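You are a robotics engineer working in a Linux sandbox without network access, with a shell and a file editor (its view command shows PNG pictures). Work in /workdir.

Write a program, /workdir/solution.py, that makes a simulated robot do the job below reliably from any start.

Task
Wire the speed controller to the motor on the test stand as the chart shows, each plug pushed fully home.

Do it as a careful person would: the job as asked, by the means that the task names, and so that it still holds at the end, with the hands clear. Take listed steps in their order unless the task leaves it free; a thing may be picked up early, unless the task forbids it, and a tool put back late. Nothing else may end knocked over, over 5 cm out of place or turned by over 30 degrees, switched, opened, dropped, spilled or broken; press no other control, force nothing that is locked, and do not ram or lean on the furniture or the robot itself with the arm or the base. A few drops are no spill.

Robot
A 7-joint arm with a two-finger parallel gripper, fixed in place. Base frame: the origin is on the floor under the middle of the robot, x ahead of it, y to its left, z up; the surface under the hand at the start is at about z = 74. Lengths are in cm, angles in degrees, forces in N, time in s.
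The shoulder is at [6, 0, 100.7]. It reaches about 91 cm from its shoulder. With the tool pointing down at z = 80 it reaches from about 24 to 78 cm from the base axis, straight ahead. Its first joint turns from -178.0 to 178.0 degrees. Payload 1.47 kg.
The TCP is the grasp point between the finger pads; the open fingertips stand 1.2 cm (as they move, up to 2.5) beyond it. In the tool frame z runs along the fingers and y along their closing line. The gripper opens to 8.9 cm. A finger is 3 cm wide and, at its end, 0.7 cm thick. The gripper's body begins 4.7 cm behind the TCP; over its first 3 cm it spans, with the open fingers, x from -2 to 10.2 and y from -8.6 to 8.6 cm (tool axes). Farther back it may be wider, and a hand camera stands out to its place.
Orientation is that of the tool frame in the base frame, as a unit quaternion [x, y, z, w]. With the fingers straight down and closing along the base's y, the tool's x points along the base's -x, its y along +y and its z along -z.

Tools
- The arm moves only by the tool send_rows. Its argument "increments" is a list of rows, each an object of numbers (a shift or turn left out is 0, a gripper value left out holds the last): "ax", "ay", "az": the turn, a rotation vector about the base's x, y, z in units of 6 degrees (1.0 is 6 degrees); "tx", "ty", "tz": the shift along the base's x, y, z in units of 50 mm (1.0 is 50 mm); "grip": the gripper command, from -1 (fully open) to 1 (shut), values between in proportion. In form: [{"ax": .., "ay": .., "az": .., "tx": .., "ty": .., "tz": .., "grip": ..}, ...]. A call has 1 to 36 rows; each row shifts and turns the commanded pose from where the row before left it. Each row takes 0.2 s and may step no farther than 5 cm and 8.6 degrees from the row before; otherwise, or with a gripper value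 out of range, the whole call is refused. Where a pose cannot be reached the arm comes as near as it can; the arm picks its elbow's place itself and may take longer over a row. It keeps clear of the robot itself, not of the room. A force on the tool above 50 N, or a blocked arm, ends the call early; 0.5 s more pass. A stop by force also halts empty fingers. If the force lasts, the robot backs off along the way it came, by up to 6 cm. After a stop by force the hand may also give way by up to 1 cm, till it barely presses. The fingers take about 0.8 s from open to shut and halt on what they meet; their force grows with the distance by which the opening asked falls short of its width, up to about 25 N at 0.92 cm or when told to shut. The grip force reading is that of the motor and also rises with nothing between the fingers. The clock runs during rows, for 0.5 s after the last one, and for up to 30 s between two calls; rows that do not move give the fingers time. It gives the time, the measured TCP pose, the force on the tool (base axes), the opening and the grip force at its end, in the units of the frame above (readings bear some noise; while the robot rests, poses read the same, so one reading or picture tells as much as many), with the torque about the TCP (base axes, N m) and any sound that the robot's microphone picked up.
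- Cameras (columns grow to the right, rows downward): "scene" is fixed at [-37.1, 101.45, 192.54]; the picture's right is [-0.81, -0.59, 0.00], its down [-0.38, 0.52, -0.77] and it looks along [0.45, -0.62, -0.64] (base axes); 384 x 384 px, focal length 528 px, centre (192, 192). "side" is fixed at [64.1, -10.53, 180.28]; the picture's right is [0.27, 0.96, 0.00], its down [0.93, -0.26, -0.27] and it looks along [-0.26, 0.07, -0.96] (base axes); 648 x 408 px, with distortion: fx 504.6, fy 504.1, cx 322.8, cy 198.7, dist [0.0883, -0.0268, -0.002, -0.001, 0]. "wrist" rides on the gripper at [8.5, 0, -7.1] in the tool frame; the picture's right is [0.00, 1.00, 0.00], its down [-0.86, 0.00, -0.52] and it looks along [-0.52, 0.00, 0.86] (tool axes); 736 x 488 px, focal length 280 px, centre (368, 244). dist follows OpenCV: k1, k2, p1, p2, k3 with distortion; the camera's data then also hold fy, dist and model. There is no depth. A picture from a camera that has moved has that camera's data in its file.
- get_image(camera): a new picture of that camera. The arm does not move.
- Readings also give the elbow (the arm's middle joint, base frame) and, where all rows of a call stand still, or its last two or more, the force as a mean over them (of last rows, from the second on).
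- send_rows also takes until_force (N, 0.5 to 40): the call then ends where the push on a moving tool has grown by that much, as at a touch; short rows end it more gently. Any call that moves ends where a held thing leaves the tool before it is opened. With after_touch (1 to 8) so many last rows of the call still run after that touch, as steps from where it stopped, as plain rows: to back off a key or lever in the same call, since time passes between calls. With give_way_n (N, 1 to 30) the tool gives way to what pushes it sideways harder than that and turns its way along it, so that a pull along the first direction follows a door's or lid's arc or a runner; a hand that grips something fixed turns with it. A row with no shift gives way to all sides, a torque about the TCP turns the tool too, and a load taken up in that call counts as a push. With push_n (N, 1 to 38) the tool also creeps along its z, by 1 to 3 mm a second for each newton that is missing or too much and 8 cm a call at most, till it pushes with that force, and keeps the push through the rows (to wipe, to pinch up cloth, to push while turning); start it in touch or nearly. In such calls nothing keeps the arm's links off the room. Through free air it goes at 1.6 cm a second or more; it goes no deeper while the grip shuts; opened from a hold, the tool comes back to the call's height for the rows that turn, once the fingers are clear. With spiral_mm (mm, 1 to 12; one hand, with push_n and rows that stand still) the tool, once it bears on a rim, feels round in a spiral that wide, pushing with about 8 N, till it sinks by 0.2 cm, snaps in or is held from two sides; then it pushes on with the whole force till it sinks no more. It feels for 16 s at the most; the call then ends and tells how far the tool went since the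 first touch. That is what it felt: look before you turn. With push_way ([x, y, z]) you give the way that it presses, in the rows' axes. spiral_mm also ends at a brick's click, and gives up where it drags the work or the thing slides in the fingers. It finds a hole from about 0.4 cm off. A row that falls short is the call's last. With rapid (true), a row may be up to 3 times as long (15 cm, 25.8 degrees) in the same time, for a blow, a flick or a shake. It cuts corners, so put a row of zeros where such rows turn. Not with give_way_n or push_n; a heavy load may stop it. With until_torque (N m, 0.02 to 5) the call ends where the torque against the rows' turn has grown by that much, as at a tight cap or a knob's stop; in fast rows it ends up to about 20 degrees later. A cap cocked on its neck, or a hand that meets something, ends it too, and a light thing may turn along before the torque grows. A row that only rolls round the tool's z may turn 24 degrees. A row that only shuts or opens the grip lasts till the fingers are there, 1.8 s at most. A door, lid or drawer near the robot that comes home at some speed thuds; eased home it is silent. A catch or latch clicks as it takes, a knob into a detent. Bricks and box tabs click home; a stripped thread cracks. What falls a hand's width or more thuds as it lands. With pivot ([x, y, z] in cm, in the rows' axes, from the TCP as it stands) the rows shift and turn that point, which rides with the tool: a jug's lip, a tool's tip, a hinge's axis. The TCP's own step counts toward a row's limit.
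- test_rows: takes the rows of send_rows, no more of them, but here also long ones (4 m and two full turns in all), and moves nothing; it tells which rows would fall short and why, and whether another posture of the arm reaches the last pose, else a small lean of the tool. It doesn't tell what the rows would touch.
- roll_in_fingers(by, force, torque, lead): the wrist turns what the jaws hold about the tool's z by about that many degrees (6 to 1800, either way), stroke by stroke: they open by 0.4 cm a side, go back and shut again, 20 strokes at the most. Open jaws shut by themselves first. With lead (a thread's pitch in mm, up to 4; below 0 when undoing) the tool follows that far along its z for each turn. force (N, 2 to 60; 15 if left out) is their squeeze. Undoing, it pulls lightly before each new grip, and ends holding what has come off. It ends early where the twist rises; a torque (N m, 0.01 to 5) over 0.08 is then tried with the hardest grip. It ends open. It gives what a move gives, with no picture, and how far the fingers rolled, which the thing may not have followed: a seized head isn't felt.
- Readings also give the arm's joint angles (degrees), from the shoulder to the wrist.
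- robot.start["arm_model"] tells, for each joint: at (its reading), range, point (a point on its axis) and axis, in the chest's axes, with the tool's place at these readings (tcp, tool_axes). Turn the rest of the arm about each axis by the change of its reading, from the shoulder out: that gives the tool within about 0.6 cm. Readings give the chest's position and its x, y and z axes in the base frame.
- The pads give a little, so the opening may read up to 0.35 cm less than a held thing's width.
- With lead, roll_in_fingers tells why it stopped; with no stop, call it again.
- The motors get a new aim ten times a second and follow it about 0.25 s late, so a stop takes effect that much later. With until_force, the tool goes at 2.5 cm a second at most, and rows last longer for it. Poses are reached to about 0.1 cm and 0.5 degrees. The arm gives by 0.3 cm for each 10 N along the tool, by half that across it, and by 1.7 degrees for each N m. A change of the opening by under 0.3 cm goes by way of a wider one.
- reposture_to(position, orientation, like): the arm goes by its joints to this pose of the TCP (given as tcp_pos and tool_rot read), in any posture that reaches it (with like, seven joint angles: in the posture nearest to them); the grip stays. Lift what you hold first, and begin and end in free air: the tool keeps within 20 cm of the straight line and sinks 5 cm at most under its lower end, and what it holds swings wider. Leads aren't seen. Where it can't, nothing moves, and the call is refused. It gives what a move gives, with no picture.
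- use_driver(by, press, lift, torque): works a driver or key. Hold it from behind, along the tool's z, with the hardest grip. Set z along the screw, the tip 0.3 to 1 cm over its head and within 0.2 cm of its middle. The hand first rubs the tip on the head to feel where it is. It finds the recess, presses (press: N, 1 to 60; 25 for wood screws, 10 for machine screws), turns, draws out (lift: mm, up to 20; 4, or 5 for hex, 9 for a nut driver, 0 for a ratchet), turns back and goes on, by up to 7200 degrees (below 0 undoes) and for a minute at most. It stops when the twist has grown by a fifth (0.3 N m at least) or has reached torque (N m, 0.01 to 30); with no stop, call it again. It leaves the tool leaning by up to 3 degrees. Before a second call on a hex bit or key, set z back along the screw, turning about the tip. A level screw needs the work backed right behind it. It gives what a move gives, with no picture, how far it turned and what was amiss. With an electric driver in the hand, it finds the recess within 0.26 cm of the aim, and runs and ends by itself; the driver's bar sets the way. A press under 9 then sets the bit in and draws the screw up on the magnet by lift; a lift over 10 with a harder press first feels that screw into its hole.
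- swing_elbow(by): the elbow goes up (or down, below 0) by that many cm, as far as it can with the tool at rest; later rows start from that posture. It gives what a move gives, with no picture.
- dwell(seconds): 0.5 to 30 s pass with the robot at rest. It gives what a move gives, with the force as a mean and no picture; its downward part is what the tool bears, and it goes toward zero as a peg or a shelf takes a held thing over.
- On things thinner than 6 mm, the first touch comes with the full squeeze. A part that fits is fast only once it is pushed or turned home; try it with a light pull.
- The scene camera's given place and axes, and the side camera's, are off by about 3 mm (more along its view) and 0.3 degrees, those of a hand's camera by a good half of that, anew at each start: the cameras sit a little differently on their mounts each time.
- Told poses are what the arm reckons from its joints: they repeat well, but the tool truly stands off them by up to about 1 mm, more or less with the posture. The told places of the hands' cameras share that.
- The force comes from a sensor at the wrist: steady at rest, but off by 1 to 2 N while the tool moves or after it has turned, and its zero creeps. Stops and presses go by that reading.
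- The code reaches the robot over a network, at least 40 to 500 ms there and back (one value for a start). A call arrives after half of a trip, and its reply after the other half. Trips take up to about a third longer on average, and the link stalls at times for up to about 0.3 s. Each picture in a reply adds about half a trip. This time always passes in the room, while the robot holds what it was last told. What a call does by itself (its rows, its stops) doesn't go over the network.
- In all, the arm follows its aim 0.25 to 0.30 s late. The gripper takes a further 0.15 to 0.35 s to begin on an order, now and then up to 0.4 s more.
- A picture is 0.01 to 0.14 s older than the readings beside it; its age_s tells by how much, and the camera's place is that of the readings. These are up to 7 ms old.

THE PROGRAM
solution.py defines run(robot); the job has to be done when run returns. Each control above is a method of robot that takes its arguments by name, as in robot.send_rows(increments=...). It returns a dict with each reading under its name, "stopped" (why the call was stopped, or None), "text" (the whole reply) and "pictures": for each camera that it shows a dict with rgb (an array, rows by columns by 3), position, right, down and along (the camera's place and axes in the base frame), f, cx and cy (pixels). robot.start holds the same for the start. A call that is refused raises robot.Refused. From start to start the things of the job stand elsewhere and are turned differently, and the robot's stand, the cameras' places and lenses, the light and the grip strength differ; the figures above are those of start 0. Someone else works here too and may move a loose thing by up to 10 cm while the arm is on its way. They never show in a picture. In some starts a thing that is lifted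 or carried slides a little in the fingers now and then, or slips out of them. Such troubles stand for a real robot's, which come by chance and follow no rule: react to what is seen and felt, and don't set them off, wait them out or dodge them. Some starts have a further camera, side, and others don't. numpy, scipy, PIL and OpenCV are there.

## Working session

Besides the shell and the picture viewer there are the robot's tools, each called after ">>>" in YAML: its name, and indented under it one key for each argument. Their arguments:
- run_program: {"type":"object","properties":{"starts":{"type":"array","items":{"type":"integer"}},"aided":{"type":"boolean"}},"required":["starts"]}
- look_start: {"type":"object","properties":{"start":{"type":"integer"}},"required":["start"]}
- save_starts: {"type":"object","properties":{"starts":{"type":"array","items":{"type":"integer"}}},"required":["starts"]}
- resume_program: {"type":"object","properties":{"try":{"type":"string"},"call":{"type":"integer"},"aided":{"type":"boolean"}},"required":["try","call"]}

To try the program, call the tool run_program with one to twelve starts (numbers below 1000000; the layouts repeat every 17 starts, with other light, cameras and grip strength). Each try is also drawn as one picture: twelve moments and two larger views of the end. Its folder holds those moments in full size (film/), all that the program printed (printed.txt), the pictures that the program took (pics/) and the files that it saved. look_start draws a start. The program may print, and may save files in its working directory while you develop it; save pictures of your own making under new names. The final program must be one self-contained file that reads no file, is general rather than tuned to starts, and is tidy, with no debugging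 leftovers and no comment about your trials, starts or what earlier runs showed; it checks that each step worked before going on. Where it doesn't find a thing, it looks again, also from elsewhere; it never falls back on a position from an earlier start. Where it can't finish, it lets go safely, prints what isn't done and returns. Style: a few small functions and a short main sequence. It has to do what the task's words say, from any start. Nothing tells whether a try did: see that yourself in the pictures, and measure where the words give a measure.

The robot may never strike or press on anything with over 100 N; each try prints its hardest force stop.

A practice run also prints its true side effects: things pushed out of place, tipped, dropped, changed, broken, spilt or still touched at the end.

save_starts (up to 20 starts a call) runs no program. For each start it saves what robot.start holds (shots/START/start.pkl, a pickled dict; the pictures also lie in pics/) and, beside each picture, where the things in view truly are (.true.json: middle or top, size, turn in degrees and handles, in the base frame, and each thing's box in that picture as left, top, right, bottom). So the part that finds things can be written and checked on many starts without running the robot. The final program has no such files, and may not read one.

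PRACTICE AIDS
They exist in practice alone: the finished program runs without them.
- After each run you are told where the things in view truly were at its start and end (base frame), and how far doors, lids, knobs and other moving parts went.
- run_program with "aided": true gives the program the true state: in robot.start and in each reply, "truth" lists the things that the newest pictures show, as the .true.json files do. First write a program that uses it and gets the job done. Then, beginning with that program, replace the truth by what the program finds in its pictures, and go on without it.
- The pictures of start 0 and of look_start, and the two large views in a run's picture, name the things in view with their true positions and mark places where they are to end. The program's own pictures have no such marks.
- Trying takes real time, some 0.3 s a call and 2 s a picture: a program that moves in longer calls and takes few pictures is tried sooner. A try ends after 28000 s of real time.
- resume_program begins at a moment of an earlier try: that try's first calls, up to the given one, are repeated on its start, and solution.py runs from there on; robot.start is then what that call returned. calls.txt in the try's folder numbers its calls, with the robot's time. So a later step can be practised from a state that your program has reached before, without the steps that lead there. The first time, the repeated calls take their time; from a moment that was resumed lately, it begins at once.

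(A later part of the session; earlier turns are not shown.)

```bash
cd /workdir && sed -n 1,400p src/d_plan.py
```

```text
# ---------------------------------------------------------------- grips

def hand_points(opening):
    """Points on the hand's outside, in tool axes; all but the fingers have some room to spare."""
    gap = opening / 2
    half = np.concatenate([
        lattice((-1.45, 0, 1.45), (gap, gap + 0.7), (2.4, 1, -1)),
        lattice((-0.85, 0.85), (gap + 1.3,), (1.8, 0.5, -1)),
        lattice((-1.9, 0, 1.9), (gap, gap + 2.4), (-2.5,)),
        lattice((-2.2, 0, 2.2), (0, 2, 4, gap + 4.8), (-4.7,)),
        lattice((-4.3, 0, 4.3), (0, 1.7, 3.4, 5, 6.8), (-6.7, -9, -11, -13, -16)),
        lattice((-6.3,), (0, 1, 2.1), (-7.4, -9, -11, -12.5)),
        lattice((7, 9, 10.4), (0, 1.5, 3), (-5.5, -7.5, -9.5)),
        lattice((-6, 0, 6), (0, 3, 6), (-20, -26, -32)),
    ])
    return np.r_[half, half * [1, -1, 1]]


def distance_to_box(points, box):
    low, high = np.transpose(box)
    return np.maximum(low - points, points - high).max(axis=1).min()


def grip_on(plug, heading, lean):
    """The grip with the hand leaning back over the lead and the fingertips level with the
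    plug's underside. At a plugging lean it leaves the body's front edge free."""
    along, _, up = turned(plug.yaw, plug.pitch).T
    corner = np.array([-np.sign(lean) * FINGER_HALF, 0, FINGER_END])
    behind = np.sign(lean) * np.interp(lean, PLUGGING_LEANS[::-1], (1.02, 0.87))
    return pose_with(corner, plug.at - behind * along - plug.height / 2 * up, heading, lean - plug.pitch)


def headings_along(plug, side=0):
    """Headings that about face along a plug, the easier ones first.
    With a side, only those to which the wrist winds that way, if it can."""
    facing = bearing(plug.at)
    swing = nearest_turn(plug.yaw - facing, 10 * side)
    swings = [swing - np.sign(swing) * less for less in (0, 8, -8, 360, 352)]
    return [facing + each for each in swings[:3 if (facing + swing) * side > 0 else 5] if abs(each) < 200]


@dataclass
class Hold:
    """Where a held plug's tip is in tool axes, and the tool's tilt that lays the plug level."""
    plug: Plug
    tip: np.ndarray
    lean: float

    @classmethod
    def of(cls, plug, pose):
        return cls(plug, (plug.tip - pose.at) @ pose.axes * [1, 0, 1], pose.tilt + plug.pitch)

    @property
    def free_length(self):
        """How far the tip stands out past the fingers."""
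        return (self.tip - [FINGER_HALF, 0, FINGER_END]) @ turned(0, -self.lean)[:, 0]

    @property
    def can_go_home(self):
        return self.lean > min(PLUGGING_LEANS) - 3 and PIN < self.free_length < PIN + 0.8

    def upright_at(self, place, heading):
        return pose_with(self.tip, place, heading, self.lean - 90)

    def carried(self, pose):
        plug = replace(self.plug, at=pose.at + pose.axes @ self.tip, yaw=pose.heading, pitch=self.lean - pose.tilt)
        return replace(plug, at=2 * plug.at - plug.tip)


@dataclass
class Seat:
    """The hold and the pose with which a plug went home, and the gap seen under it."""
    hold: Hold
    home: Pose
    gap: float


# ---------------------------------------------------------------- getting to know the bench

def find_stand(arm):
    arm.grip(FULL_OPENING)
    heading = np.copysign(180, arm.pose.heading)
    for x, y in ((40, -4), (46, 10), (36, -22), (50, -10), (36, 22)):
        with suppress(Setback):
            arm.fly(easy_pose([x, y, TABLE + 34], heading))
            rough = spot_stand(arm.look(), TABLE)
            if rough:
                stand, arm.mount = calibrate(views_round(arm, rough), rough)
                return stand
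    raise Setback("the test stand was not found")


def views_round(arm, stand):
    side = np.copysign(1, stand.at[1])
    arm.fly(Pose(stand.place(-6, 0, 32), 0, 10))
    return arm.look_from(viewpoint(stand.place(0, y * side, BLOCK_HEIGHT), 25, stand.yaw + heading * side, tilt)
                         for y, heading, tilt in ((0, 0, 18), (8, 90, 0), (2, 155, 10), (6, 165, -20)))


def read_chart(arm, stand):
    side = np.copysign(1, stand.at[1])
    for x, ys in ((-2, (10, 0)), (0, (16, 6)), (-4, (2, -8)), (2, (4, 14))):
        poses = [Pose(stand.place(x, y * side, z), stand.yaw + 170 * side, -33) for y, z in zip(ys, (31, 40))]
        with suppress(Setback):
            arm.fly(over(poses[0], poses[0].at[2]))
            return Chart(arm.look_from(poses), stand)
    raise Setback("the chart could not be read")


class Bench:
    """What is known of the bench, and the ways to look for plugs on it.

    seated gives the Seat of each socket that has its plug, and tried lists the places
    where the plug now in work has been taken up or laid down.
    """

    def __init__(self, arm):
        self.arm = arm
        self.stand = find_stand(arm)
        self.chart = read_chart(arm, self.stand)
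        note(self.stand.blocks, self.stand.top, arm.mount, self.chart.wiring, self.chart.at, self.chart.axes[:, 0])
        self.seated, self.tried = {}, []
        self.overview = self.partner_side = None
        self.last_seen = self.locate_leads()
        note("leads", self.last_seen)

    def sockets_of(self, colour, seated):
        return [name for name in self.chart.wiring[colour].items() if (name in self.seated) == seated]

    def unfinished(self):
        """The sensor lead, which needs most room at the sockets, then each side's leads from the stand outward."""
        return sorted((colour for colour in self.chart.wiring if self.sockets_of(colour, seated=False)),
                      key=lambda colour: (colour != "black", self.last_seen[colour] > 0, abs(self.last_seen[colour])))

    def tries_near(self, place, radius):
        return sum(apart(place, tried) < radius for tried in self.tried)

    def clearance(self, pose, opening):
        """How far the hand keeps from the stand, the plugs in it and the chart."""
        points = pose.at + hand_points(opening) @ pose.axes.T
        local = self.stand.local(points)
        return min(distance_to_box(local, BLOCKS), distance_to_box(local, MACHINES), 26 - local[:, 0].max(),
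                   distance_to_box((points - self.chart.at) @ self.chart.axes, CHART_BOARD) - 3,
                   *(distance_to_box(points - self.stand.sockets[name], SEATED_PLUG) for name in self.seated))

    def survey(self, x, y):
        self.arm.fly(pose_with(CAMERA_AT, self.stand.place(x, y, 38), self.stand.yaw, 24))
        self.arm.grip(FULL_OPENING)
        self.overview = self.arm.look()
        return self.overview

    def locate_leads(self):
        """How far along the bench each lead lies."""
        overviews, places = [self.survey(-9, y) for y in (-20, 20)], {}
        for colour in self.chart.wiring:
            guesses = [guess for view in overviews for guess in spot_plugs(view, colour, self.stand)]
            best = max(guesses, key=lambda guess: guess.match, default=self.stand)
            places[colour] = self.stand.local(best.at)[1]
        return places

    def unseen_plugs(self):
        """The sockets whose plugs went home but are not seen standing in them."""
        unseen = {name: seat.hold.plug.colour for name, seat in self.seated.items()}
        for x, y in ((-17, -8), (-17, 8), (-10, 22), (-10, -22)):
            view = self.survey(x, y) if unseen else None
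            for name, colour in list(unseen.items()):
                body = sheet(self.stand.sockets[name], turned(self.stand.yaw, -90), (0.2, 2.0), (-0.4, 0.4), 0.1)
                note("standing", name, view.sample(view.mask(colour), body).mean())
                if view.sample(view.mask(colour), body).mean() > 0.75:
                    del unseen[name]
        return list(unseen)

    def examine(self, guess):
        """Look closely at a likely plug from two places."""
        arm, table = self.arm, self.stand.table
        facing = bearing(guess.at)
        swing = np.clip(nearest_turn(guess.yaw - facing), -140, 140)
        tilt = np.interp(np.hypot(*guess.at[:2]), (25, 35, 55, 75), (28, 12, 12, -15)) * -np.cos(np.radians(swing))
        middle = viewpoint(guess.at, 21, facing + swing, tilt)
        while middle.stretch < 24:
            middle = middle.shifted(turned(facing)[:, 0])
        poses = [middle.shifted(by * middle.axes[:, 1]) for by in (-5, 5)]
        while min(self.clearance(pose, FULL_OPENING) for pose in poses) < 3 and poses[0].at[2] < table + 22:
            poses = [pose.shifted(UP) for pose in poses]
        if apart(arm.pose.at, guess.at) > 20 or abs(arm.pose.heading - middle.heading) > 90:
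            arm.fly(over(middle, table + CRUISE))
        views = arm.look_from(poses)
        plug = fit_either_way(views, guess, (1, 1, 1, 20, 20, 30 * (guess.colour == "black")))
        resting = table + plug.height / 2 + BODY / 2 * abs(plug.axes[2, 0])
        if plug.at[2] < resting:
            plug = fit_plug(views, replace(plug, at=np.r_[plug.at[:2], resting]), (1, 1, 0, 20, 0, 0))
        note("examined", plug, self.stand.local(plug.at))
        return plug, views

    def has_room(self, plug, views):
        """Whether the table is bare where the fingers come down beside a plug."""
        foot, flank = np.r_[plug.at[:2], self.stand.table], plug.width / 2
        points = np.concatenate([sheet(foot, turned(plug.yaw), (-2, 1), ys, 0.25)
                                 for ys in ((flank + 0.5, flank + 1.5), (-flank - 1.5, -flank - 0.5))])
        room = np.max([view.sample(view.bare(self.stand), points) for view in views], axis=0).mean()
        note("room", room)
        return room > 0.95

    def likely_plugs(self, colour, x, y):
        """What looks like a lead's loose plugs from one place. The plug that twists its lead less
        by going first leads: the inner one, or the outer one of the sensor plugs, which make a quarter turn."""
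        guesses = [guess for guess in spot_plugs(self.survey(x, y), colour, self.stand) if guess.match > 0.45]
        note("guesses", [(self.stand.local(g.at)[:2], round(g.yaw), g.match) for g in guesses])
        return sorted(guesses[:3], key=lambda guess: (
            guess.match < guesses[0].match - 0.2, self.tries_near(guess.at, 1.5),
            abs(self.stand.local(guess.at)[1]) * (-1 if colour == "black" else 1)))

    def loose_plugs(self, colour):
        """Look for a lead's loose plugs; yields each with whether it has room round it."""
        side = np.copysign(1, self.last_seen[colour])
        for x, y in ((-9, np.clip(self.last_seen[colour], -22, 22)), (-2, 30 * side), (-14, 0), (-9, -22 * side)):
            guesses, found = self.likely_plugs(colour, x, y), False
            for guess in guesses:
                plug, views = self.examine(guess)
                if plug.match > 0.6:
                    found, self.last_seen[colour] = True, self.stand.local(plug.at)[1]
                    partner = next((other for other in guesses if other is not guess and other.match > 0.7), None)
                    self.partner_side = partner and (partner, np.sign((plug.at - partner.at) @ partner.axes[:, 1]))
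                    if self.tries_near(plug.at, 1) < 3:
                        yield plug, self.has_room(plug, views)
            if found:
                return

    def crosses_another(self, colour):
        """Whether a lead touches another loose one on the table."""
        view, points = self.overview, sheet(self.stand.at, self.stand.axes, (-22, 16), (-58, 58), 0.15)
        near = {each: ndimage.binary_dilation(view.sample(view.wire(each, self.stand), points) > 0.7, iterations=3)
                for each in self.unfinished()}
        return any((near[colour] & near[other]).sum() > 30 for other in near if other != colour)

    def free_stretch(self, colour):
        """A stretch of a lead near its plugs that can be gripped, with the table barest to its left."""
        def merit(wire):
            def share(image, ys):
                return view.sample(image, sheet(wire.at, wire.axes, (-1.6, 1.6), ys, 0.2)).mean()

            return (min(share(mask, (0, 0)), share(bare, (0.8, 1.6)), share(bare, (-1.6, -0.8)), 0.85)
                    - share(mask, (-0.6, 0.6)) / 4 + share(bare, (2, 6)) / 5 - apart(wire.at, plugs[0].at) / 60)

        plugs = self.likely_plugs(colour, -9, np.clip(self.last_seen[colour], -22, 22))
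        view = self.overview
        mask, bare = view.wire(colour, self.stand), view.bare(self.stand)
        places = view.on_level(np.argwhere(mask)[::4, ::-1], self.stand.table + 0.25)
        wires = [Plug(colour, place, yaw) for place in places for yaw in range(0, 360, 15)
                 if plugs and 3 < apart(place, plugs[0].at) < 13]
        wire = max(wires, key=merit, default=None)
        if wire is None or merit(wire) < 0.5:
            raise Setback(f"the {colour} lead was not found lying where it can be taken")
        return wire

    def free_spots(self, plug):
        """Places to lay a plug for a plugging grip, those that are bare and disturb its lead least first."""
        def suits(spot):
            grip = grip_on(spot, spot.yaw, PLUGGING_LEANS[0])
            slack = all(SLACK_SPAN[0] < np.hypot(*way[:2]) < SLACK_SPAN[1]
                        and abs(nearest_turn(spot.yaw - bearing(way))) < 35
                        for way in (spot.at - stand.sockets[name] for name in anchors))
            return (slack and abs(spot.yaw - bearing(spot.at)) < 160 and np.hypot(*spot.at[:2]) > 29
                    and 22 < grip.stretch < 62 and self.clearance(grip, 3) > 0.4)

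        def crowding(spot):
            partner, side = self.partner_side
            return ramp(side * (spot.at - partner.at) @ partner.axes[:, 1], 4, 1)

        def cost(spot):
            foot, axes = spot.at - spot.height / 2 * UP, spot.axes
            return (apart(spot.ahead(-12), plug.ahead(-12)) + 0.6 * apart(spot.at, plug.at)
                    + np.interp(abs(spot.yaw - plug.yaw), (0, 100, 360), (0, 10, 110)) + 20 * self.tries_near(spot.at, 4)
                    + (20 * crowding(spot) if self.partner_side else 0)
                    - 40 * view.sample(bare, sheet(foot, axes, (-3, 3), (-3, 3), 0.25)).mean()
                    + 200 * view.sample(others, sheet(foot, axes, (-8, 4), (-5, 5), 0.25)).mean())

        view, stand, anchors = self.overview, self.stand, self.sockets_of(plug.colour, seated=True)
        bare, others = view.bare(stand), sum(view.mask(other) for other in self.chart.wiring if other != plug.colour)
        spots = [replace(plug, at=stand.place(x, y), yaw=stand.yaw + yaw * side).flat_on(stand.table)
                 for x, y, yaw, side in product(range(-16, -3), range(-44, 45, 2), range(90, 211, 15), (-1, 1))]
        return sorted(filter(suits, spots), key=cost)


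# ---------------------------------------------------------------- handling plugs

class Hands:
    """Takes plugs up, carries them and pushes them home."""

    def __init__(self, bench):
        self.bench, self.arm, self.stand = bench, bench.arm, bench.stand
        self.hold, self.pulled_out = None, Counter()

    def can_follow(self, poses, opening, spare_turn=5):
        last = poses[-1]
        beyond = replace(last, heading=last.heading + np.copysign(spare_turn, last.heading))
        return (self.bench.clearance(last, opening) > 0 and 13.6 < last.stretch < 64
                and self.arm.can_reach(*poses, beyond))

    def in_lane(self, y, z, heading, x=LANE):
        """An easy carrying pose that keeps a trailing lead away from the table's edge."""
        pose = easy_pose(self.stand.place(x, y, z), heading, 20)
        return pose.shifted(max(LANE - self.stand.local(pose.at)[0], 0) * self.stand.axes[:, 0])

    def carry(self, *poses):
        self.arm.move(*poses, until_force=8)

    def gripped(self, plug):
        """The plug, lying flat or on edge as the opening of the shut fingers tells."""
        if not min(plug.section) - 0.25 < self.arm.opening < np.hypot(*plug.section) + 0.1:
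            raise Setback(f"the {plug.colour} plug is not in the fingers")
        return replace(plug, roll=90 * (self.arm.opening < plug.section[0] - 0.3))

    def measured(self):
        """The hold, by how far the plug is seen to stand out of the fingers."""
        plug = self.gripped(self.hold.carried(self.arm.pose))
        slide = slide_of(plug, self.arm.look())
        note("in hand", self.hold.free_length, slide, self.arm.opening)
        return Hold.of(replace(plug, at=plug.ahead(slide or 0)), self.arm.pose)

    def reach_for(self, plug, headings, lean, opening, hover):
        """Bring the open fingers down astride a plug; False if the hand has no room or reach for that."""
        arm, off = self.arm, turned(plug.yaw, plug.pitch / 2)[:, 2]
        for heading in headings:
            grip = grip_on(plug, heading, lean)
            above = replace(grip, tilt=min(grip.tilt, 35)).shifted(4.5 * off + 3.5 * UP)
            if self.bench.clearance(grip, opening) < 0.1 or grip.stretch > 64 or not -43 < grip.tilt < 60:
                continue
            if abs(heading - arm.pose.heading) > 120 or apart(arm.pose.at[:2], grip.at[:2]) > 20:
                arm.fly(over(grip, self.stand.table + CRUISE))
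            if self.can_follow([above, grip.shifted(4.5 * off), grip], opening):
                note("reach", heading, lean)
                self.bench.tried.append(plug.at)
                arm.move(above)
                arm.grip(opening)
                arm.settle(grip.shifted(4.5 * off), grip.shifted(2 * off), pace=1, until_force=15)
                if arm.feel((hover - 2) * off, 3) and (arm.pose.at - grip.at) @ off > HOVER + 0.25:
                    raise Setback("the fingers came down on something")
                return True
        return False

    def shut_on(self, plug):
        """Shut the fingers on a plug, sliding them down a level one so that it comes to lie flat on the table."""
        arm = self.arm
        arm.grip(0)
        plug = self.gripped(plug).resting_on(self.stand.table)
        height = arm.pose.at[2] - grip_on(plug, plug.yaw, arm.pose.tilt).at[2]
        note("shut", arm.opening, height)
        if height > 2 * SKIM and not plug.pitch:
            arm.grip(plug.width - 0.2)
            arm.feel(-(height + 0.05) * UP, 10, 0.07)
            arm.grip(0)
        self.hold = Hold.of(plug, arm.pose)
        self.hold = self.measured()

    def seize(self, plug):
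        """From astride a plug, grip it squarely and just behind its front edge."""
        arm = self.arm
        self.shut_on(plug)
        for _ in range(3):
            square = arm.opening < self.hold.plug.width + 0.09
            if square and PIN + 0.18 < self.hold.free_length < PIN + 0.58:
                break
            plug = self.hold.carried(arm.pose).resting_on(self.stand.table)
            arm.grip(arm.opening + 0.4)
            arm.edge(grip_on(plug, plug.yaw, self.hold.lean).shifted((SKIM if square else plug.height - 0.45) * UP))
            self.shut_on(plug)

    def pick_up(self, colour):
        """Take a loose plug of a lead, with a plugging grip if there is room; False if none can be taken."""
        for plug, has_room in self.bench.loose_plugs(colour):
            plug = plug.resting_on(self.stand.table) if has_room else plug
            headings = headings_along(plug, np.sign(self.stand.local(plug.at)[1]) * (colour == "black"))
            leans = PLUGGING_LEANS if has_room and self.bench.tries_near(plug.at, 2.5) < 2 else ()
            if any(self.reach_for(plug, headings, lean, plug.width + 1.5, SKIM if plug.pitch else HOVER)
                   for lean in leans):
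                self.seize(plug)
                return True
            spares, hover = ((1.5, 0.7), SKIM) if has_room else ((0.9, 0.6), HOVER)
            if any(self.reach_for(replace(plug, at=plug.ahead(by)), headings, lean, plug.width + spare, hover)
                   for by, spare, lean in product((0, 1.2, -1.2, 1.9, -1.9), spares, MOVING_LEANS)):
                self.arm.grip(0)
                self.hold = Hold.of(self.gripped(plug), self.arm.pose)
                return True
        return False

    def tease(self, colour):
        """Pull a stretch of a lead aside, to part plugs that lie too close to be told apart or gripped."""
        arm, wire = self.arm, self.bench.free_stretch(colour).flat_on(self.stand.table)
        note("tease", self.stand.local(wire.at), wire.yaw)
        heading = nearest_turn(2 * wire.yaw, 2 * bearing(wire.at)) / 2
        if any(self.reach_for(replace(wire, yaw=heading), [heading], lean, 1.4, hover=0) for lean in MOVING_LEANS):
            arm.grip(0)
            self.carry(*(arm.pose.shifted(wire.axes @ [0, y, z]) for y, z in ((0, 2), (4.5, 2), (4.5, 0.7))))
            self.let_go()

    def lay_down(self):
        """Set the held plug down on a free spot, with the fingers staying so close round it that its lead
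        cannot swing it. A touch that comes early counts as the table once a second spot gives the same.
        Gives the spot and the poses that lean the hand back to a plugging grip."""
```

```bash
cd /workdir && sed -n 401,900p src/d_plan.py
```

```text
        arm, hold = self.arm, self.hold
        plug = self.gripped(hold.carried(arm.pose)).flat_on(self.stand.table)
        x, y, _ = self.stand.local(plug.ahead(-14))
        lift, touches = 15 if x > -3 and abs(y) < 19 else 7, []
        for spot in self.bench.free_spots(plug)[:60]:
            down = pose_with(hold.tip, spot.tip, spot.yaw, hold.lean)
            way = [arm.pose.shifted(max(down.at[2] + lift - arm.pose.at[2], 0) * UP),
                   replace(down, tilt=min(down.tilt, 35)).shifted(lift * UP), down.shifted(4 * UP),
                   down.shifted(1.6 * UP)]
            leaning = [grip_on(spot, spot.yaw, lean).shifted(SKIM * UP)
                       for lean in np.linspace(hold.lean, PLUGGING_LEANS[0], 9)[1:]]
            if all(apart(down.at, touch) > 3 for touch in touches) and self.can_follow(way + leaning, plug.width + 1):
                note("regrip", self.stand.local(spot.at), spot.yaw, lift)
                self.carry(*way)
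                arm.feel(-2.4 * UP, 3)
                if arm.pose.at[2] < down.at[2] + 0.4 or any(abs(arm.pose.at[2] - z) < 0.15 for _, _, z in touches):
                    self.hold = None
                    self.bench.tried.append(spot.at)
                    arm.grip(arm.opening + 0.35)
                    return spot, [arm.pose.shifted(SKIM * UP), *leaning]
                touches.append(arm.pose.at)
        raise Setback(f"there is no place to lay the {plug.colour} plug down")

    def regrip(self):
        """Lay the held plug down and take it anew with a plugging grip, following it if its lead shifts it."""
        arm, plug = self.arm, self.hold.plug
        spot, leaning = self.lay_down()
        if plug.pitch > 14:
            raise Setback(f"the {plug.colour} lead may tip its plug up again")
        arm.edge(*leaning)
        slide = slide_of(spot, arm.look())
        note("caged", slide)
        spot = replace(spot, at=spot.ahead(slide or 0))
        grip = grip_on(spot, spot.yaw, arm.pose.tilt).shifted(SKIM * UP)
        if slide is None or self.bench.clearance(grip, spot.width + 1) < 0:
            raise Setback(f"the {spot.colour} plug did not stay where it was laid")
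        if abs(slide) > 0.2:
            arm.grip(spot.width + (1.2 if slide < -1.5 else 0.4))
            arm.edge(grip)
        self.seize(spot)

    def ferry(self, name, height):
        """Lift the held plug, take it along the lane toward a socket, and see how it sits in the fingers.
        Of two looks the shorter plug counts, since its partner may show just behind it in one."""
        arm, y_to = self.arm, self.stand.local(self.stand.sockets[name])[1]
        heading = self.stand.yaw + np.copysign(100 if "sensor" in name else 165, arm.pose.heading)
        x, y, _ = self.stand.local(arm.pose.at)
        lifted = self.in_lane(y, height, heading, x)
        ys = np.linspace(self.stand.local(lifted.at)[1], y_to, 5)[1:-1]
        self.carry(arm.pose.shifted(3 * UP), lifted,
                   *(self.in_lane(y, z, heading) for y, z in zip(ys, np.linspace(height, 12, 3))))
        first_look = self.measured()
        if first_look.free_length > self.hold.free_length + 0.2:
            self.carry(arm.pose.shifted(3 * self.stand.axes[:, 1] * np.sign(y_to - ys[0])))
            first_look = min(first_look, self.measured(), key=lambda hold: hold.free_length)
        self.hold = first_look

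    def way_to(self, name):
        """The poses that stand the held plug over a socket."""
        hold, here, socket = self.hold, self.arm.pose, self.stand.sockets[name]
        turns = (180, 165, 150, 195, 135, 120, 105)
        if hold.plug.colour == "black":
            turns = (180, 175) if hold.plug.on_edge else (90,)
        for unwind in (1, -1):
            headings = [self.stand.yaw + np.copysign(turn, unwind * here.heading) for turn in turns]
            for heading in sorted(headings, key=lambda heading: max(abs(heading - bearing(socket)), 176)):
                above, home = (hold.upright_at(socket + z * UP, heading) for z in (1.2, -PIN))
                way = [self.in_lane(self.stand.local(here.at)[1], 13, heading),
                       replace(above, tilt=-20).shifted(3 * UP - 3 * self.stand.axes[:, 0]), above]
                if unwind < 0:
                    way[:1] = [over(pose, self.stand.table + 22) for pose in (here, way[1])]
                if self.can_follow(way + [home], hold.plug.width + 0.5, spare_turn=2):
                    note("heading", heading, home.stretch)
                    return way
        raise Setback(f"the arm has no way to {' '.join(name)}")

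    def push_home(self, name):
        """From over a socket, push the plug in till it snaps; if it stands on the rim, feel for the hole first."""
        arm = self.arm
        arm.heard("snap")
        arm.feel(-2.4 * UP, 3, 0.1)
        touch = arm.pose.at[2]
        note("rim", arm.place_of(self.hold.tip) - self.stand.sockets[name])
        self.gripped(self.hold.plug)
        arm.feel(-1.5 * UP, 9, 0.1)
        sunk = touch - arm.pose.at[2]
        note("sank", sunk)
        if sunk < 0.1:
            arm.call("send_rows", increments=[{}] * 10, push_n=9, spiral_mm=5, push_way=[0, 0, -1])
            arm.feel(0.15 * UP, 10)
        arm.feel(-2.4 * UP, SEATING_FORCE, 0.1)
        note("pushed", name, arm.place_of(self.hold.tip) - self.stand.sockets[name], "snap" in arm.sounds)
        home, depth = arm.pose, self.stand.top - arm.place_of(self.hold.tip)[2]
        if "snap" not in arm.sounds and sunk > 0.15 and depth > PIN / 2:
            self.push_higher()
        if not arm.heard("snap"):
            self.pull_out(name)
            raise Setback(f"the {self.hold.plug.colour} plug did not snap in")
        self.see_home(name, home)

    def push_higher(self):
        """Push a plug that stands in its socket with a grip that clears any lead lying on the block."""
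        arm = self.arm
        arm.grip(arm.opening + 0.35)
        arm.feel(-0.9 * arm.axes[:, 0], 10)
        arm.grip(0)
        self.gripped(self.hold.plug)
        arm.feel(-2 * UP, SEATING_FORCE, 0.1)
        note("higher", arm.opening, "snap" in arm.sounds)

    def gap_under(self, name):
        """How far the plug between the fingers is seen to stand off its block."""
        flush = replace(self.hold.plug, at=self.stand.sockets[name] + BODY / 2 * UP, yaw=self.arm.pose.heading, pitch=90)
        gap = -(slide_of(flush, self.arm.look()) or 0)
        note("gap", name, gap)
        return gap

    def see_home(self, name, home):
        """Leave a plug once it sits flush, in doubt after a push with a higher grip; else pull it out."""
        gap = self.gap_under(name)
        if abs(gap) > FLUSH:
            self.push_higher()
            gap = self.gap_under(name)
        if gap > 2 * FLUSH and self.pulled_out[name] < 5:
            self.pull_out(name)
            raise Setback(f"something keeps the {self.hold.plug.colour} plug from going home")
        self.bench.seated[name], self.bench.tried, self.hold = Seat(self.hold, home, gap), [], None
        self.leave()

    def ways_off(self, home):
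        """Ways up from a seated plug that draw the fingers out lengthwise from among the leads."""
        drawn, raised = replace(home, tilt=home.tilt + 10).shifted(-4 * home.axes[:, 2]), home.shifted(4 * UP)
        for free, (back, tilt) in product((drawn, raised), ((2, -10), (3, -22), (0, 0), (0, -35))):
            clear = replace(free, tilt=tilt).shifted(8 * UP + back * turned(home.heading)[:, 0])
            yield [free, clear, clear.shifted((self.stand.table + CRUISE - clear.at[2]) * UP)]

    def leave(self):
        """Let go of a plug that is home."""
        arm = self.arm
        arm.grip(arm.opening + 0.7)
        arm.feel(0.6 * UP, 10)
        free, *rest = arm.first_way(self.ways_off(arm.pose))
        arm.move(free, pace=0.5)
        arm.move(*rest, pace=1.5)

    def pull_out(self, name):
        """Draw the held plug out of a socket and back over the lane."""
        arm = self.arm
        self.pulled_out[name] += 1
        arm.move(arm.pose.shifted(2.3 * UP), pace=0.2)
        arm.heard("pop")
        self.carry(*arm.first_way(self.ways_off(arm.pose))[:2])

    def grip_seated(self, name):
        """Grip a seated plug as it was held when it went home; it counts as seated no more."""
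        arm, hold, home = self.arm, self.bench.seated[name].hold, self.bench.seated[name].home
        ways = [way[::-1] + [home.shifted(0.1 * UP)] for way in self.ways_off(home)]
        arm.fly(over(ways[0][0], self.stand.table + CRUISE))
        arm.grip(hold.plug.width + 1.2)
        arm.settle(*arm.first_way(ways), pace=1)
        arm.grip(0)
        del self.bench.seated[name]
        self.hold = replace(hold, plug=self.gripped(hold.plug))

    def press_again(self, name):
        """Make sure by touch that a plug is still there, and push it home once more."""
        self.grip_seated(name)
        self.arm.feel(-2 * UP, SEATING_FORCE, 0.1)
        self.see_home(name, self.arm.pose)

    def hoist(self, y_from, x_to, y_to):
        """Lift the held plug till its whole lead hangs free over the stand, and take it aside."""
        top = Pose(self.stand.place(2, y_from, HOIST + 9), self.arm.pose.heading, 0)
        aside = self.in_lane(y_to, HOIST, top.heading, x_to)
        self.carry(*self.arm.first_way([replace(top, tilt=tilt).shifted(-less * UP), aside]
                                       for less, tilt in product((0, 4, 8, 12), (0, -25))))

    def replug(self, name):
        """Pull out a lead's only seated plug, let the whole lead hang free, trail it
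        back from beside the stand so that its other plug comes to lie anew, and plug it in again."""
        side = np.copysign(1, self.bench.last_seen[self.bench.seated[name].hold.plug.colour])
        side *= -1 if self.pulled_out[name] % 3 == 2 else 1
        self.grip_seated(name)
        self.pull_out(name)
        self.hoist(self.stand.local(self.stand.sockets[name])[1], -8, side * min(22 + 4 * self.pulled_out[name], 38))
        self.plug_in(name, lift=17)

    def plug_in(self, name, lift):
        for _ in range(2):
            if not self.hold.can_go_home:
                self.regrip()
            self.ferry(name, lift)
            if self.hold.can_go_home:
                self.arm.settle(*self.way_to(name), pace=1.5)
                return self.push_home(name)
        raise Setback(f"the {self.hold.plug.colour} plug keeps shifting in the fingers")

    def unhook(self):
        """Lift a loose lead off the stand if it has stopped the hand."""
        y = self.stand.local(self.arm.pose.at)[1]
        if self.arm.reading["stopped"] and not self.bench.sockets_of(self.hold.plug.colour, seated=True):
            note("unhook")
            self.hoist(np.clip(y, -14, 14), -3, np.copysign(27, y))

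    def lower(self):
        """Bring the hand down close to the table, just in front of the stand."""
        x, y, z = self.stand.local(self.arm.pose.at)
        self.carry(*(self.in_lane(y, height, self.arm.pose.heading, min(x, -11)) for height in (max(z, 10), 6)))
        self.arm.feel(-3.5 * UP, 2)

    def let_go(self):
        """Lay what the fingers hold on the table, and lift the hand."""
        arm = self.arm
        for step in (self.unhook, self.lay_down, self.lower):
            if self.hold and arm.opening > 0.2 and self.stand.local(arm.pose.at)[2] > 4:
                with suppress(Setback):
                    step()
        self.hold = None
        with suppress(Setback):
            arm.grip(min(arm.opening + 1, FULL_OPENING))
            arm.move(arm.pose.shifted(6 * UP), pace=2)

    def connect(self, colour):
        """Plug in one more end of a lead, or else make its plugs easier to take.

        A motor lead starts at the near unit, which leaves its other plug lying free beside the
        stand. The sensor lead starts at the far one, as the hand leans over the near one's socket.
        """
        empty, taken = (self.bench.sockets_of(colour, seated) for seated in (False, True))
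        note("=====", colour, len(empty))
        if self.pick_up(colour):
            empty.sort(key=lambda name: apart(self.stand.sockets[name], self.arm.pose.at), reverse=colour == "black")
            note("crosses", not taken and self.bench.crosses_another(colour))
            self.plug_in(empty[0], lift=12 if taken else HOIST if self.bench.crosses_another(colour) else 17)
        elif taken:
            self.replug(taken[0])
        else:
            self.tease(colour)


# ---------------------------------------------------------------- the job

def attempt(hands, step, *subject):
    try:
        step(*subject)
    except Setback as setback:
        note("SETBACK", setback)
        hands.let_go()


def check_plugs(bench, hands):
    """Feel for each plug that is not seen in its socket, and for all if one was heard to come out."""
    popped = bench.arm.heard("pop")
    for name in bench.unseen_plugs() or list(bench.seated) * popped:
        attempt(hands, hands.press_again, name)


def wire_up(bench, hands):
    for colour, _ in product(bench.unfinished(), range(TRIES_PER_LEAD)):
        if colour in bench.unfinished():
            attempt(hands, hands.connect, colour)
        if "pop" in bench.arm.sounds:
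            attempt(hands, check_plugs, bench, hands)


def report(bench):
    for colour, wiring in bench.chart.wiring.items():
        for unit, label in wiring.items():
            if (unit, label) not in bench.seated or bench.seated[unit, label].gap > 2 * FLUSH:
                print(f"Not done: the {colour} lead is not fully home in the {unit}'s socket {label}.")


def run(robot):
    try:
        bench = Bench(Arm(robot))
    except Setback as setback:
        print(f"Not done: no lead is plugged in, because {setback}.")
        return
    hands = Hands(bench)
    for _ in range(ROUNDS):
        wire_up(bench, hands)
        attempt(hands, check_plugs, bench, hands)
        if not bench.unfinished() and "pop" not in bench.arm.sounds:
            break
    attempt(hands, bench.survey, -4, 0)
    report(bench)
```

```bash
cd /workdir && ls; ls runs 2>/dev/null | tail -30; cat dev/x.sh dev/ed.py dev/off.py dev/lg.sh dev/pv.sh; ls shots | head -30
```

```text
dev
pics
runs
shots
solution.py
src
start0
v
018_start32
019_start32
020_start32
021_start32
022_start32
023_start34
023_start35
023_start36
023_start37
023_start39
023_start41
023_start42
023_start43
023_start44
023_start46
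023_start47
023_start48
024_start52
024_start53
024_start55
024_start56
024_start57
024_start58
024_start62
024_start64
024_start66
024_start67
024_start70
024_start75
025_start57
#!/bin/bash
# experiment: library + stdin as run()
cd /workdir; cat src/*.py - dev/wrap.py > solution.py; python3 -c "import solution"
def sub(f,a,b):
    s=open(f).read(); assert s.count(a)==1,(f,a,s.count(a)); open(f,'w').write(s.replace(a,b))
A,B,C,D,W='src/a_head.py','src/b_view.py','src/c_arm.py','src/d_plan.py','dev/wrap.py'
import sys,time,pickle,glob,re; sys.path.insert(0,'/workdir/dev')
from mont import mont,ld
exec(''.join(open(f).read() for f in sorted(glob.glob('/workdir/src/*.py'))))
np.set_printoptions(precision=2,suppress=True,linewidth=200,legacy='1.25')
def note(*a): pass
def setup(run):
    l=next(l for l in open(f'/workdir/runs/{run}/log.txt') if "'motor'" in l).split('] ',1)[1].split('{')[0]
    v=np.array([float(x) for x in re.findall(r'-?\d+\.?\d*',l)])
    return Stand(v[:6],v[6]),v[7:13]
def V(run,k,m=None):
    P=ld(f'/workdir/runs/{run}/p{k:03d}.pkl'); return View(P,P['tcp'],P['R'],P['width'],setup(run)[1] if m is None else m)
def entries(run,key):
    for l in open(f'/workdir/runs/{run}/log.txt'):
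        m=re.match(r"\[c(\d+) p(\d+) t\d+\] "+key+r" Plug\(colour='(\w+)'(.*)",l)
        if m:
            v=[float(x) for x in re.findall(r'-?\d+\.?\d*(?:e-?\d+)?',m[4])]
            yield int(m[2]),Plug(m[3],np.array(v[:3]),*v[3:7])
def truth_near(v,at):
    T=[x for x in v.picture['truth'] if 'plug' in x['name']]
    return min(T,key=lambda x:apart(x['centre'],at)) if T else None
def crop(v,p,r=3.2,S=180,mask=False):
    c=v.pixels(p.at); R=r*v.picture['f']/((p.at-v.at)@v.axes[:,2]); k=S/2/R
    M=np.array([[k,0,S/2-k*c[0]],[0,k,S/2-k*c[1]]])
    src=np.dstack([v.mask(p.colour)*200]*3).astype('u1') if mask else (255*(v.picture['rgb']/255)**.6).astype('u1')
    im=cv2.warpAffine(src,M,(S,S),flags=cv2.INTER_CUBIC)
    y,z=np.array(p.section)/2
    for C in (lattice((-BODY/2,BODY/2),(-y,y),(-z,z)),lattice((BODY/2,BODY/2+PIN),(.3-y,y-.3),(0,0))):
        q=(v.pixels(p.at+C@p.axes.T)-c)*k+S/2
        for i in range(8):
            for b in (1,2,4):
                if not i&b: cv2.line(im,tuple((q[i]*8).astype(int)),tuple((q[i|b]*8).astype(int)),(0,255,0),1,cv2.LINE_AA,3)
    return im
#!/bin/bash
# usage: lg.sh run [from_call to_call]
awk -v a=${2:-0} -v b=${3:-99999} '{n=substr($1,3)+0; if(n>=a&&n<=b)print}' /workdir/runs/$1/log.txt | grep -v "SETBACK\|] peek\|room 1.0" | sed -E "s/ t[0-9]+\]//; s/^\[//; s/Plug\(colour=//g; s/roll=0(.0)?, //g; s/stopped in row [0-9]+: //; s/the commanded pose.*//; s/[()']//g; s/at=\[[^]]*\]//; s/ +/ /g; s/\[ /[/g; s/,//g; s/(yaw|pitch|match|at)=//g" | cut -c1-${W:-130} | awk '{k=$1; if(k==p){$1="";$2="";printf ";%s",substr($0,2)}else{printf "\n%s",$0}; p=k}'; echo
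#!/bin/bash
# pv.sh cols scale run:pic ...
c=$1; s=$2; shift 2; fs=""
for a in "$@"; do r=${a%%:*}; for k in $(echo ${a##*:} | tr ',' ' '); do fs="$fs $(ls -d /workdir/runs/$r)/p$(printf %03d $k).pkl"; done; done
GAM=${GAM:-.75} python3 /workdir/dev/mont.py $c $s $fs
0
1
10
11
12
13
14
15
16
2
3
4
5
6
7
8
9
```

>>> look_start:
  start: 1

```text
time: 0.0
tcp_pos: [40.01, -17.19, 104.91]
tool_rot: [0.002, 1.0, -0.001, 0.0]
ft_force: [0.0, 0.0, 0.0]
wrist_torque: [0.0, 0.0, 0.0]
width: 8.88
gripper_force: 0.1
joint angles: [-38.4, -19.4, 9.9, 122.7, 3.3, 76.4, 150.4]
elbow: [2.8, 3.7, 130.08]
chest position: [0.0, -0.0, 100.72]
chest axes: [[1.0, 0.0, 0.0], [0.0, 1.0, 0.0], [0.0, 0.0, 1.0]]
pictures: runs/026_start1/pics/000_scene.png, runs/026_start1/pics/000_wrist.png, runs/026_start1/pics/000_side.png
```

View /workdir/runs/026_start1/pics/000_side.png

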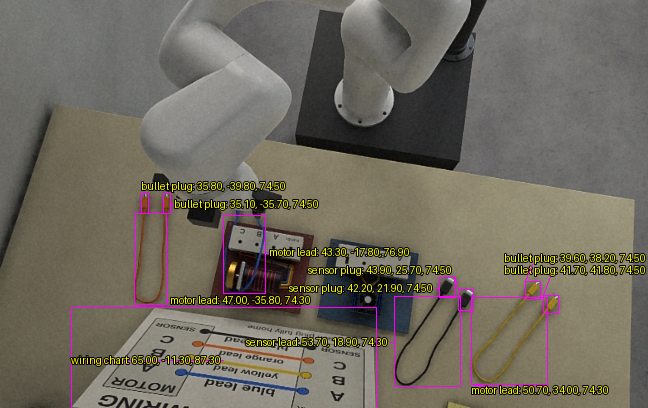

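```bash
cd /workdir && W=150 dev/lg.sh 024_start52 0 330 | head -90; cat dev/mont.py; dev/pv.sh 2 1 024_start52:7,8
```

```text
c25 p6 [[41.16 -13.98 0.07] [41.12 7. 0.11]] 76.85 [0.04 0.12 -0.26 0.06 0.08 -0.08] {black: {motor: sensor controller: sensor} blue: {motor: A contro
c26 p6 raised the robot refused a move it found no way there; nothing moved
c31 p8 leads {black: 25.16 blue: -17.78 yellow: 45.02 orange: -32.04}; ===== black 2
c34 p9 guesses [[3.25 29.05] 155 0.80 [1.47 25.26] 155 0.80]
c41 p11 examined black  155.50 -5.00 roll=150.35 0.80 [3.25 28.97 0.61]
c42 p11 reach 155.50 0
c49 p11 crosses False
c50 p11 regrip [-6. 38. 0.5] 150.10 7
c56 p12 caged 0.32
c59 p12 shut 1.76 0.19
c61 p13 in hand 1.31 0.22 1.76
c64 p14 in hand 1.53 -0.04 1.72
c65 p14 heading 90.10 28.36
c69 p14 rim [0.04 0.05 0.03]
c70 p14 sank 0.04
c73 p14 pushed motor sensor [0.06 -0.23 -0.85] True
c75 p15 gap motor sensor -0.10
c80 p15 ===== black 1
c85 p16 guesses [[-13.55 3.59] 109 0.76]
c93 p18 examined black  108.04 3.12 roll=-3.00 0.81 [-13.58 3.52 0.56]
c94 p18 reach 108.04 55
c101 p18 shut 1.92 0.37
c106 p19 in hand 1.43 0.15 1.88
c109 p19 shut 1.88 0.33
c114 p20 in hand 1.26 0.0 1.72; crosses False
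c117 p21 in hand 1.26 -0.02 1.72
c118 p21 heading 90.10 32.28
c122 p21 rim [0.11 0.03 -0.05]
c123 p21 sank 0.01
c126 p21 pushed controller sensor [-0.01 -0.4 -0.91] True
c128 p22 gap controller sensor -0.12
c133 p22 ===== blue 2
c137 p23 guesses [[-7.6  -17.84] 189 0.78 [-8.28 -13.69] 190 0.76]
c144 p25 examined blue  189.69 1.38 0.79 [-8.37 -13.76 0.58]
c145 p25 reach -170.30 0
c152 p25 crosses False
c153 p25 regrip [-16. -12. 0.55] -149.89 15
c154 p25 raised the force on the tool changed by as much as was asked; ; unhook
c156 p25 raised the force on the tool changed by as much as was asked; 
c157 p25 regrip [-16. -12. 0.55] -149.89 15
c162 p25 ===== blue 2
c168 p26 guesses [[4.93 -22.85] 245 0.75]
c176 p28 examined blue  245.37 3.19 0.74 [4.8 -22.84 0.62]
c177 p28 reach -114.62 0
c184 p28 crosses False
c185 p28 regrip [-12. -26. 0.55] -119.89 15
c186 p28 raised the force on the tool changed by as much as was asked; ; unhook
c188 p28 raised the force on the tool changed by as much as was asked; 
c189 p28 regrip [-13. -24. 0.55] -119.89 15
c190 p28 raised the force on the tool changed by as much as was asked; 
c191 p28 raised the force on the tool changed by as much as was asked; 
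c192 p28 HEARD [heard: thud]
c193 p28 ===== blue 2
c198 p29 guesses [[-7.54 -18.3 ] 196 0.82 [-4.02 -7.16] 191 0.55]
c206 p31 examined blue  194.17 4.69 0.81 [-7.6 -18.38 0.65]
c207 p31 reach -165.82 0
c214 p31 crosses False
c215 p31 regrip [-13. -26. 0.55] -164.89 15
c216 p31 raised the force on the tool changed by as much as was asked; ; unhook
c218 p31 raised the force on the tool changed by as much as was asked; 
c219 p31 regrip [-13. -26. 0.55] -164.89 15
c220 p31 raised the force on the tool changed by as much as was asked; 
c221 p31 raised the force on the tool changed by as much as was asked; 
c222 p31 HEARD [heard: thud]
c223 p31 ===== blue 2
c224 p31 raised the robot refused a move it found no way there; nothing moved
c227 p32 guesses [[-10.38 -14.29] 205 0.79 [-4.02 -7.27] 186 0.57]
c234 p34 examined blue  201.87 14.60 0.79 [-10.36 -14.32 0.84]
c235 p34 reach -158.12 55
c242 p34 shut 1.12 0.17
c244 p35 in hand 1.39 0.12 1.12; crosses False
c245 p35 raised the force on the tool changed by as much as was asked; ; unhook
c247 p35 raised the force on the tool changed by as much as was asked; 
c248 p35 regrip [-13. -24. 0.55] -164.89 15
c249 p35 raised the force on the tool changed by as much as was asked; 
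c250 p35 raised the force on the tool changed by as much as was asked; 
c252 p35 ===== blue 2
c253 p35 raised the robot refused a move it found no way there; nothing moved
c256 p36 guesses [[-4.68 -8.47] 389 0.55]
c264 p38 examined blue  560.99 42.38 0.35 [-4.22 -8.49 2.1 ]
c270 p39 guesses [[-5.42 -8.21] 385 0.59]
c277 p41 examined blue  563.54 20.87 0.38 [-5.79 -9.09 1.84]
c282 p42 guesses [[-6.11 -9.66] 201 0.56]
c289 p44 examined blue  377.24 -36.60 0.50 [-5.57 -9.3 2.04]
c291 p44 HEARD [heard: pop]
c294 p45 guesses [[-7.1  -10.13] 160 0.70]
c301 p47 examined blue  369.00 17.75 0.39 [-5.98 -9.48 1.1 ]
c306 p48 guesses [[-4.72 -8.4 ] 390 0.55]; tease [-7.63 -9.34 0.55] 180
c307 p48 reach 1.42e-14 0
import sys,glob,pickle,cv2,numpy as np,os
def ld(f):
    P=pickle.load(open(f,'rb'))
    if 'png' in P: P['rgb']=cv2.imdecode(P['png'],1)
    return P
def mont(ims,cols,out,labels=None):
    h=max(i.shape[0] for i in ims);w=max(i.shape[1] for i in ims)
    rows=(len(ims)+cols-1)//cols; M=np.zeros((rows*h,cols*w,3),np.uint8)
    for k,i in enumerate(ims):
        if i.ndim==2: i=np.dstack([i]*3)
        i=np.ascontiguousarray(i)
        if labels: i=i.copy(); cv2.putText(i,str(labels[k]),(4,16),0,.5,(255,0,255),1)
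        M[k//cols*h:k//cols*h+i.shape[0],k%cols*w:k%cols*w+i.shape[1]]=i
    cv2.imwrite(out,M[:,:,::-1])
if __name__=='__main__':
    cols=int(sys.argv[1]); sc=float(sys.argv[2]); fs=sys.argv[3:]
    ims=[ld(f)['rgb'] if f.endswith('pkl') else cv2.imread(f)[:,:,::-1] for f in fs]
    if os.environ.get('CROP'):
        a,b,c,d=map(int,os.environ['CROP'].split(',')); ims=[i[b:d,a:c] for i in ims]
    if os.environ.get('GAM'): ims=[(255*(i/255)**float(os.environ['GAM'])).astype(np.uint8) for i in ims]
    ims=[cv2.resize(i,None,fx=sc,fy=sc,interpolation=cv2.INTER_CUBIC if sc>1 else cv2.INTER_AREA) for i in ims]
    mont(ims,cols,'/workdir/v/m.png',[os.path.basename(f) for f in fs])
```

```bash
cd /workdir && CROP=200,0,560,300 dev/pv.sh 3 1.6 024_start52:23,26,29,32,36,45
```

```text
(no output)
```

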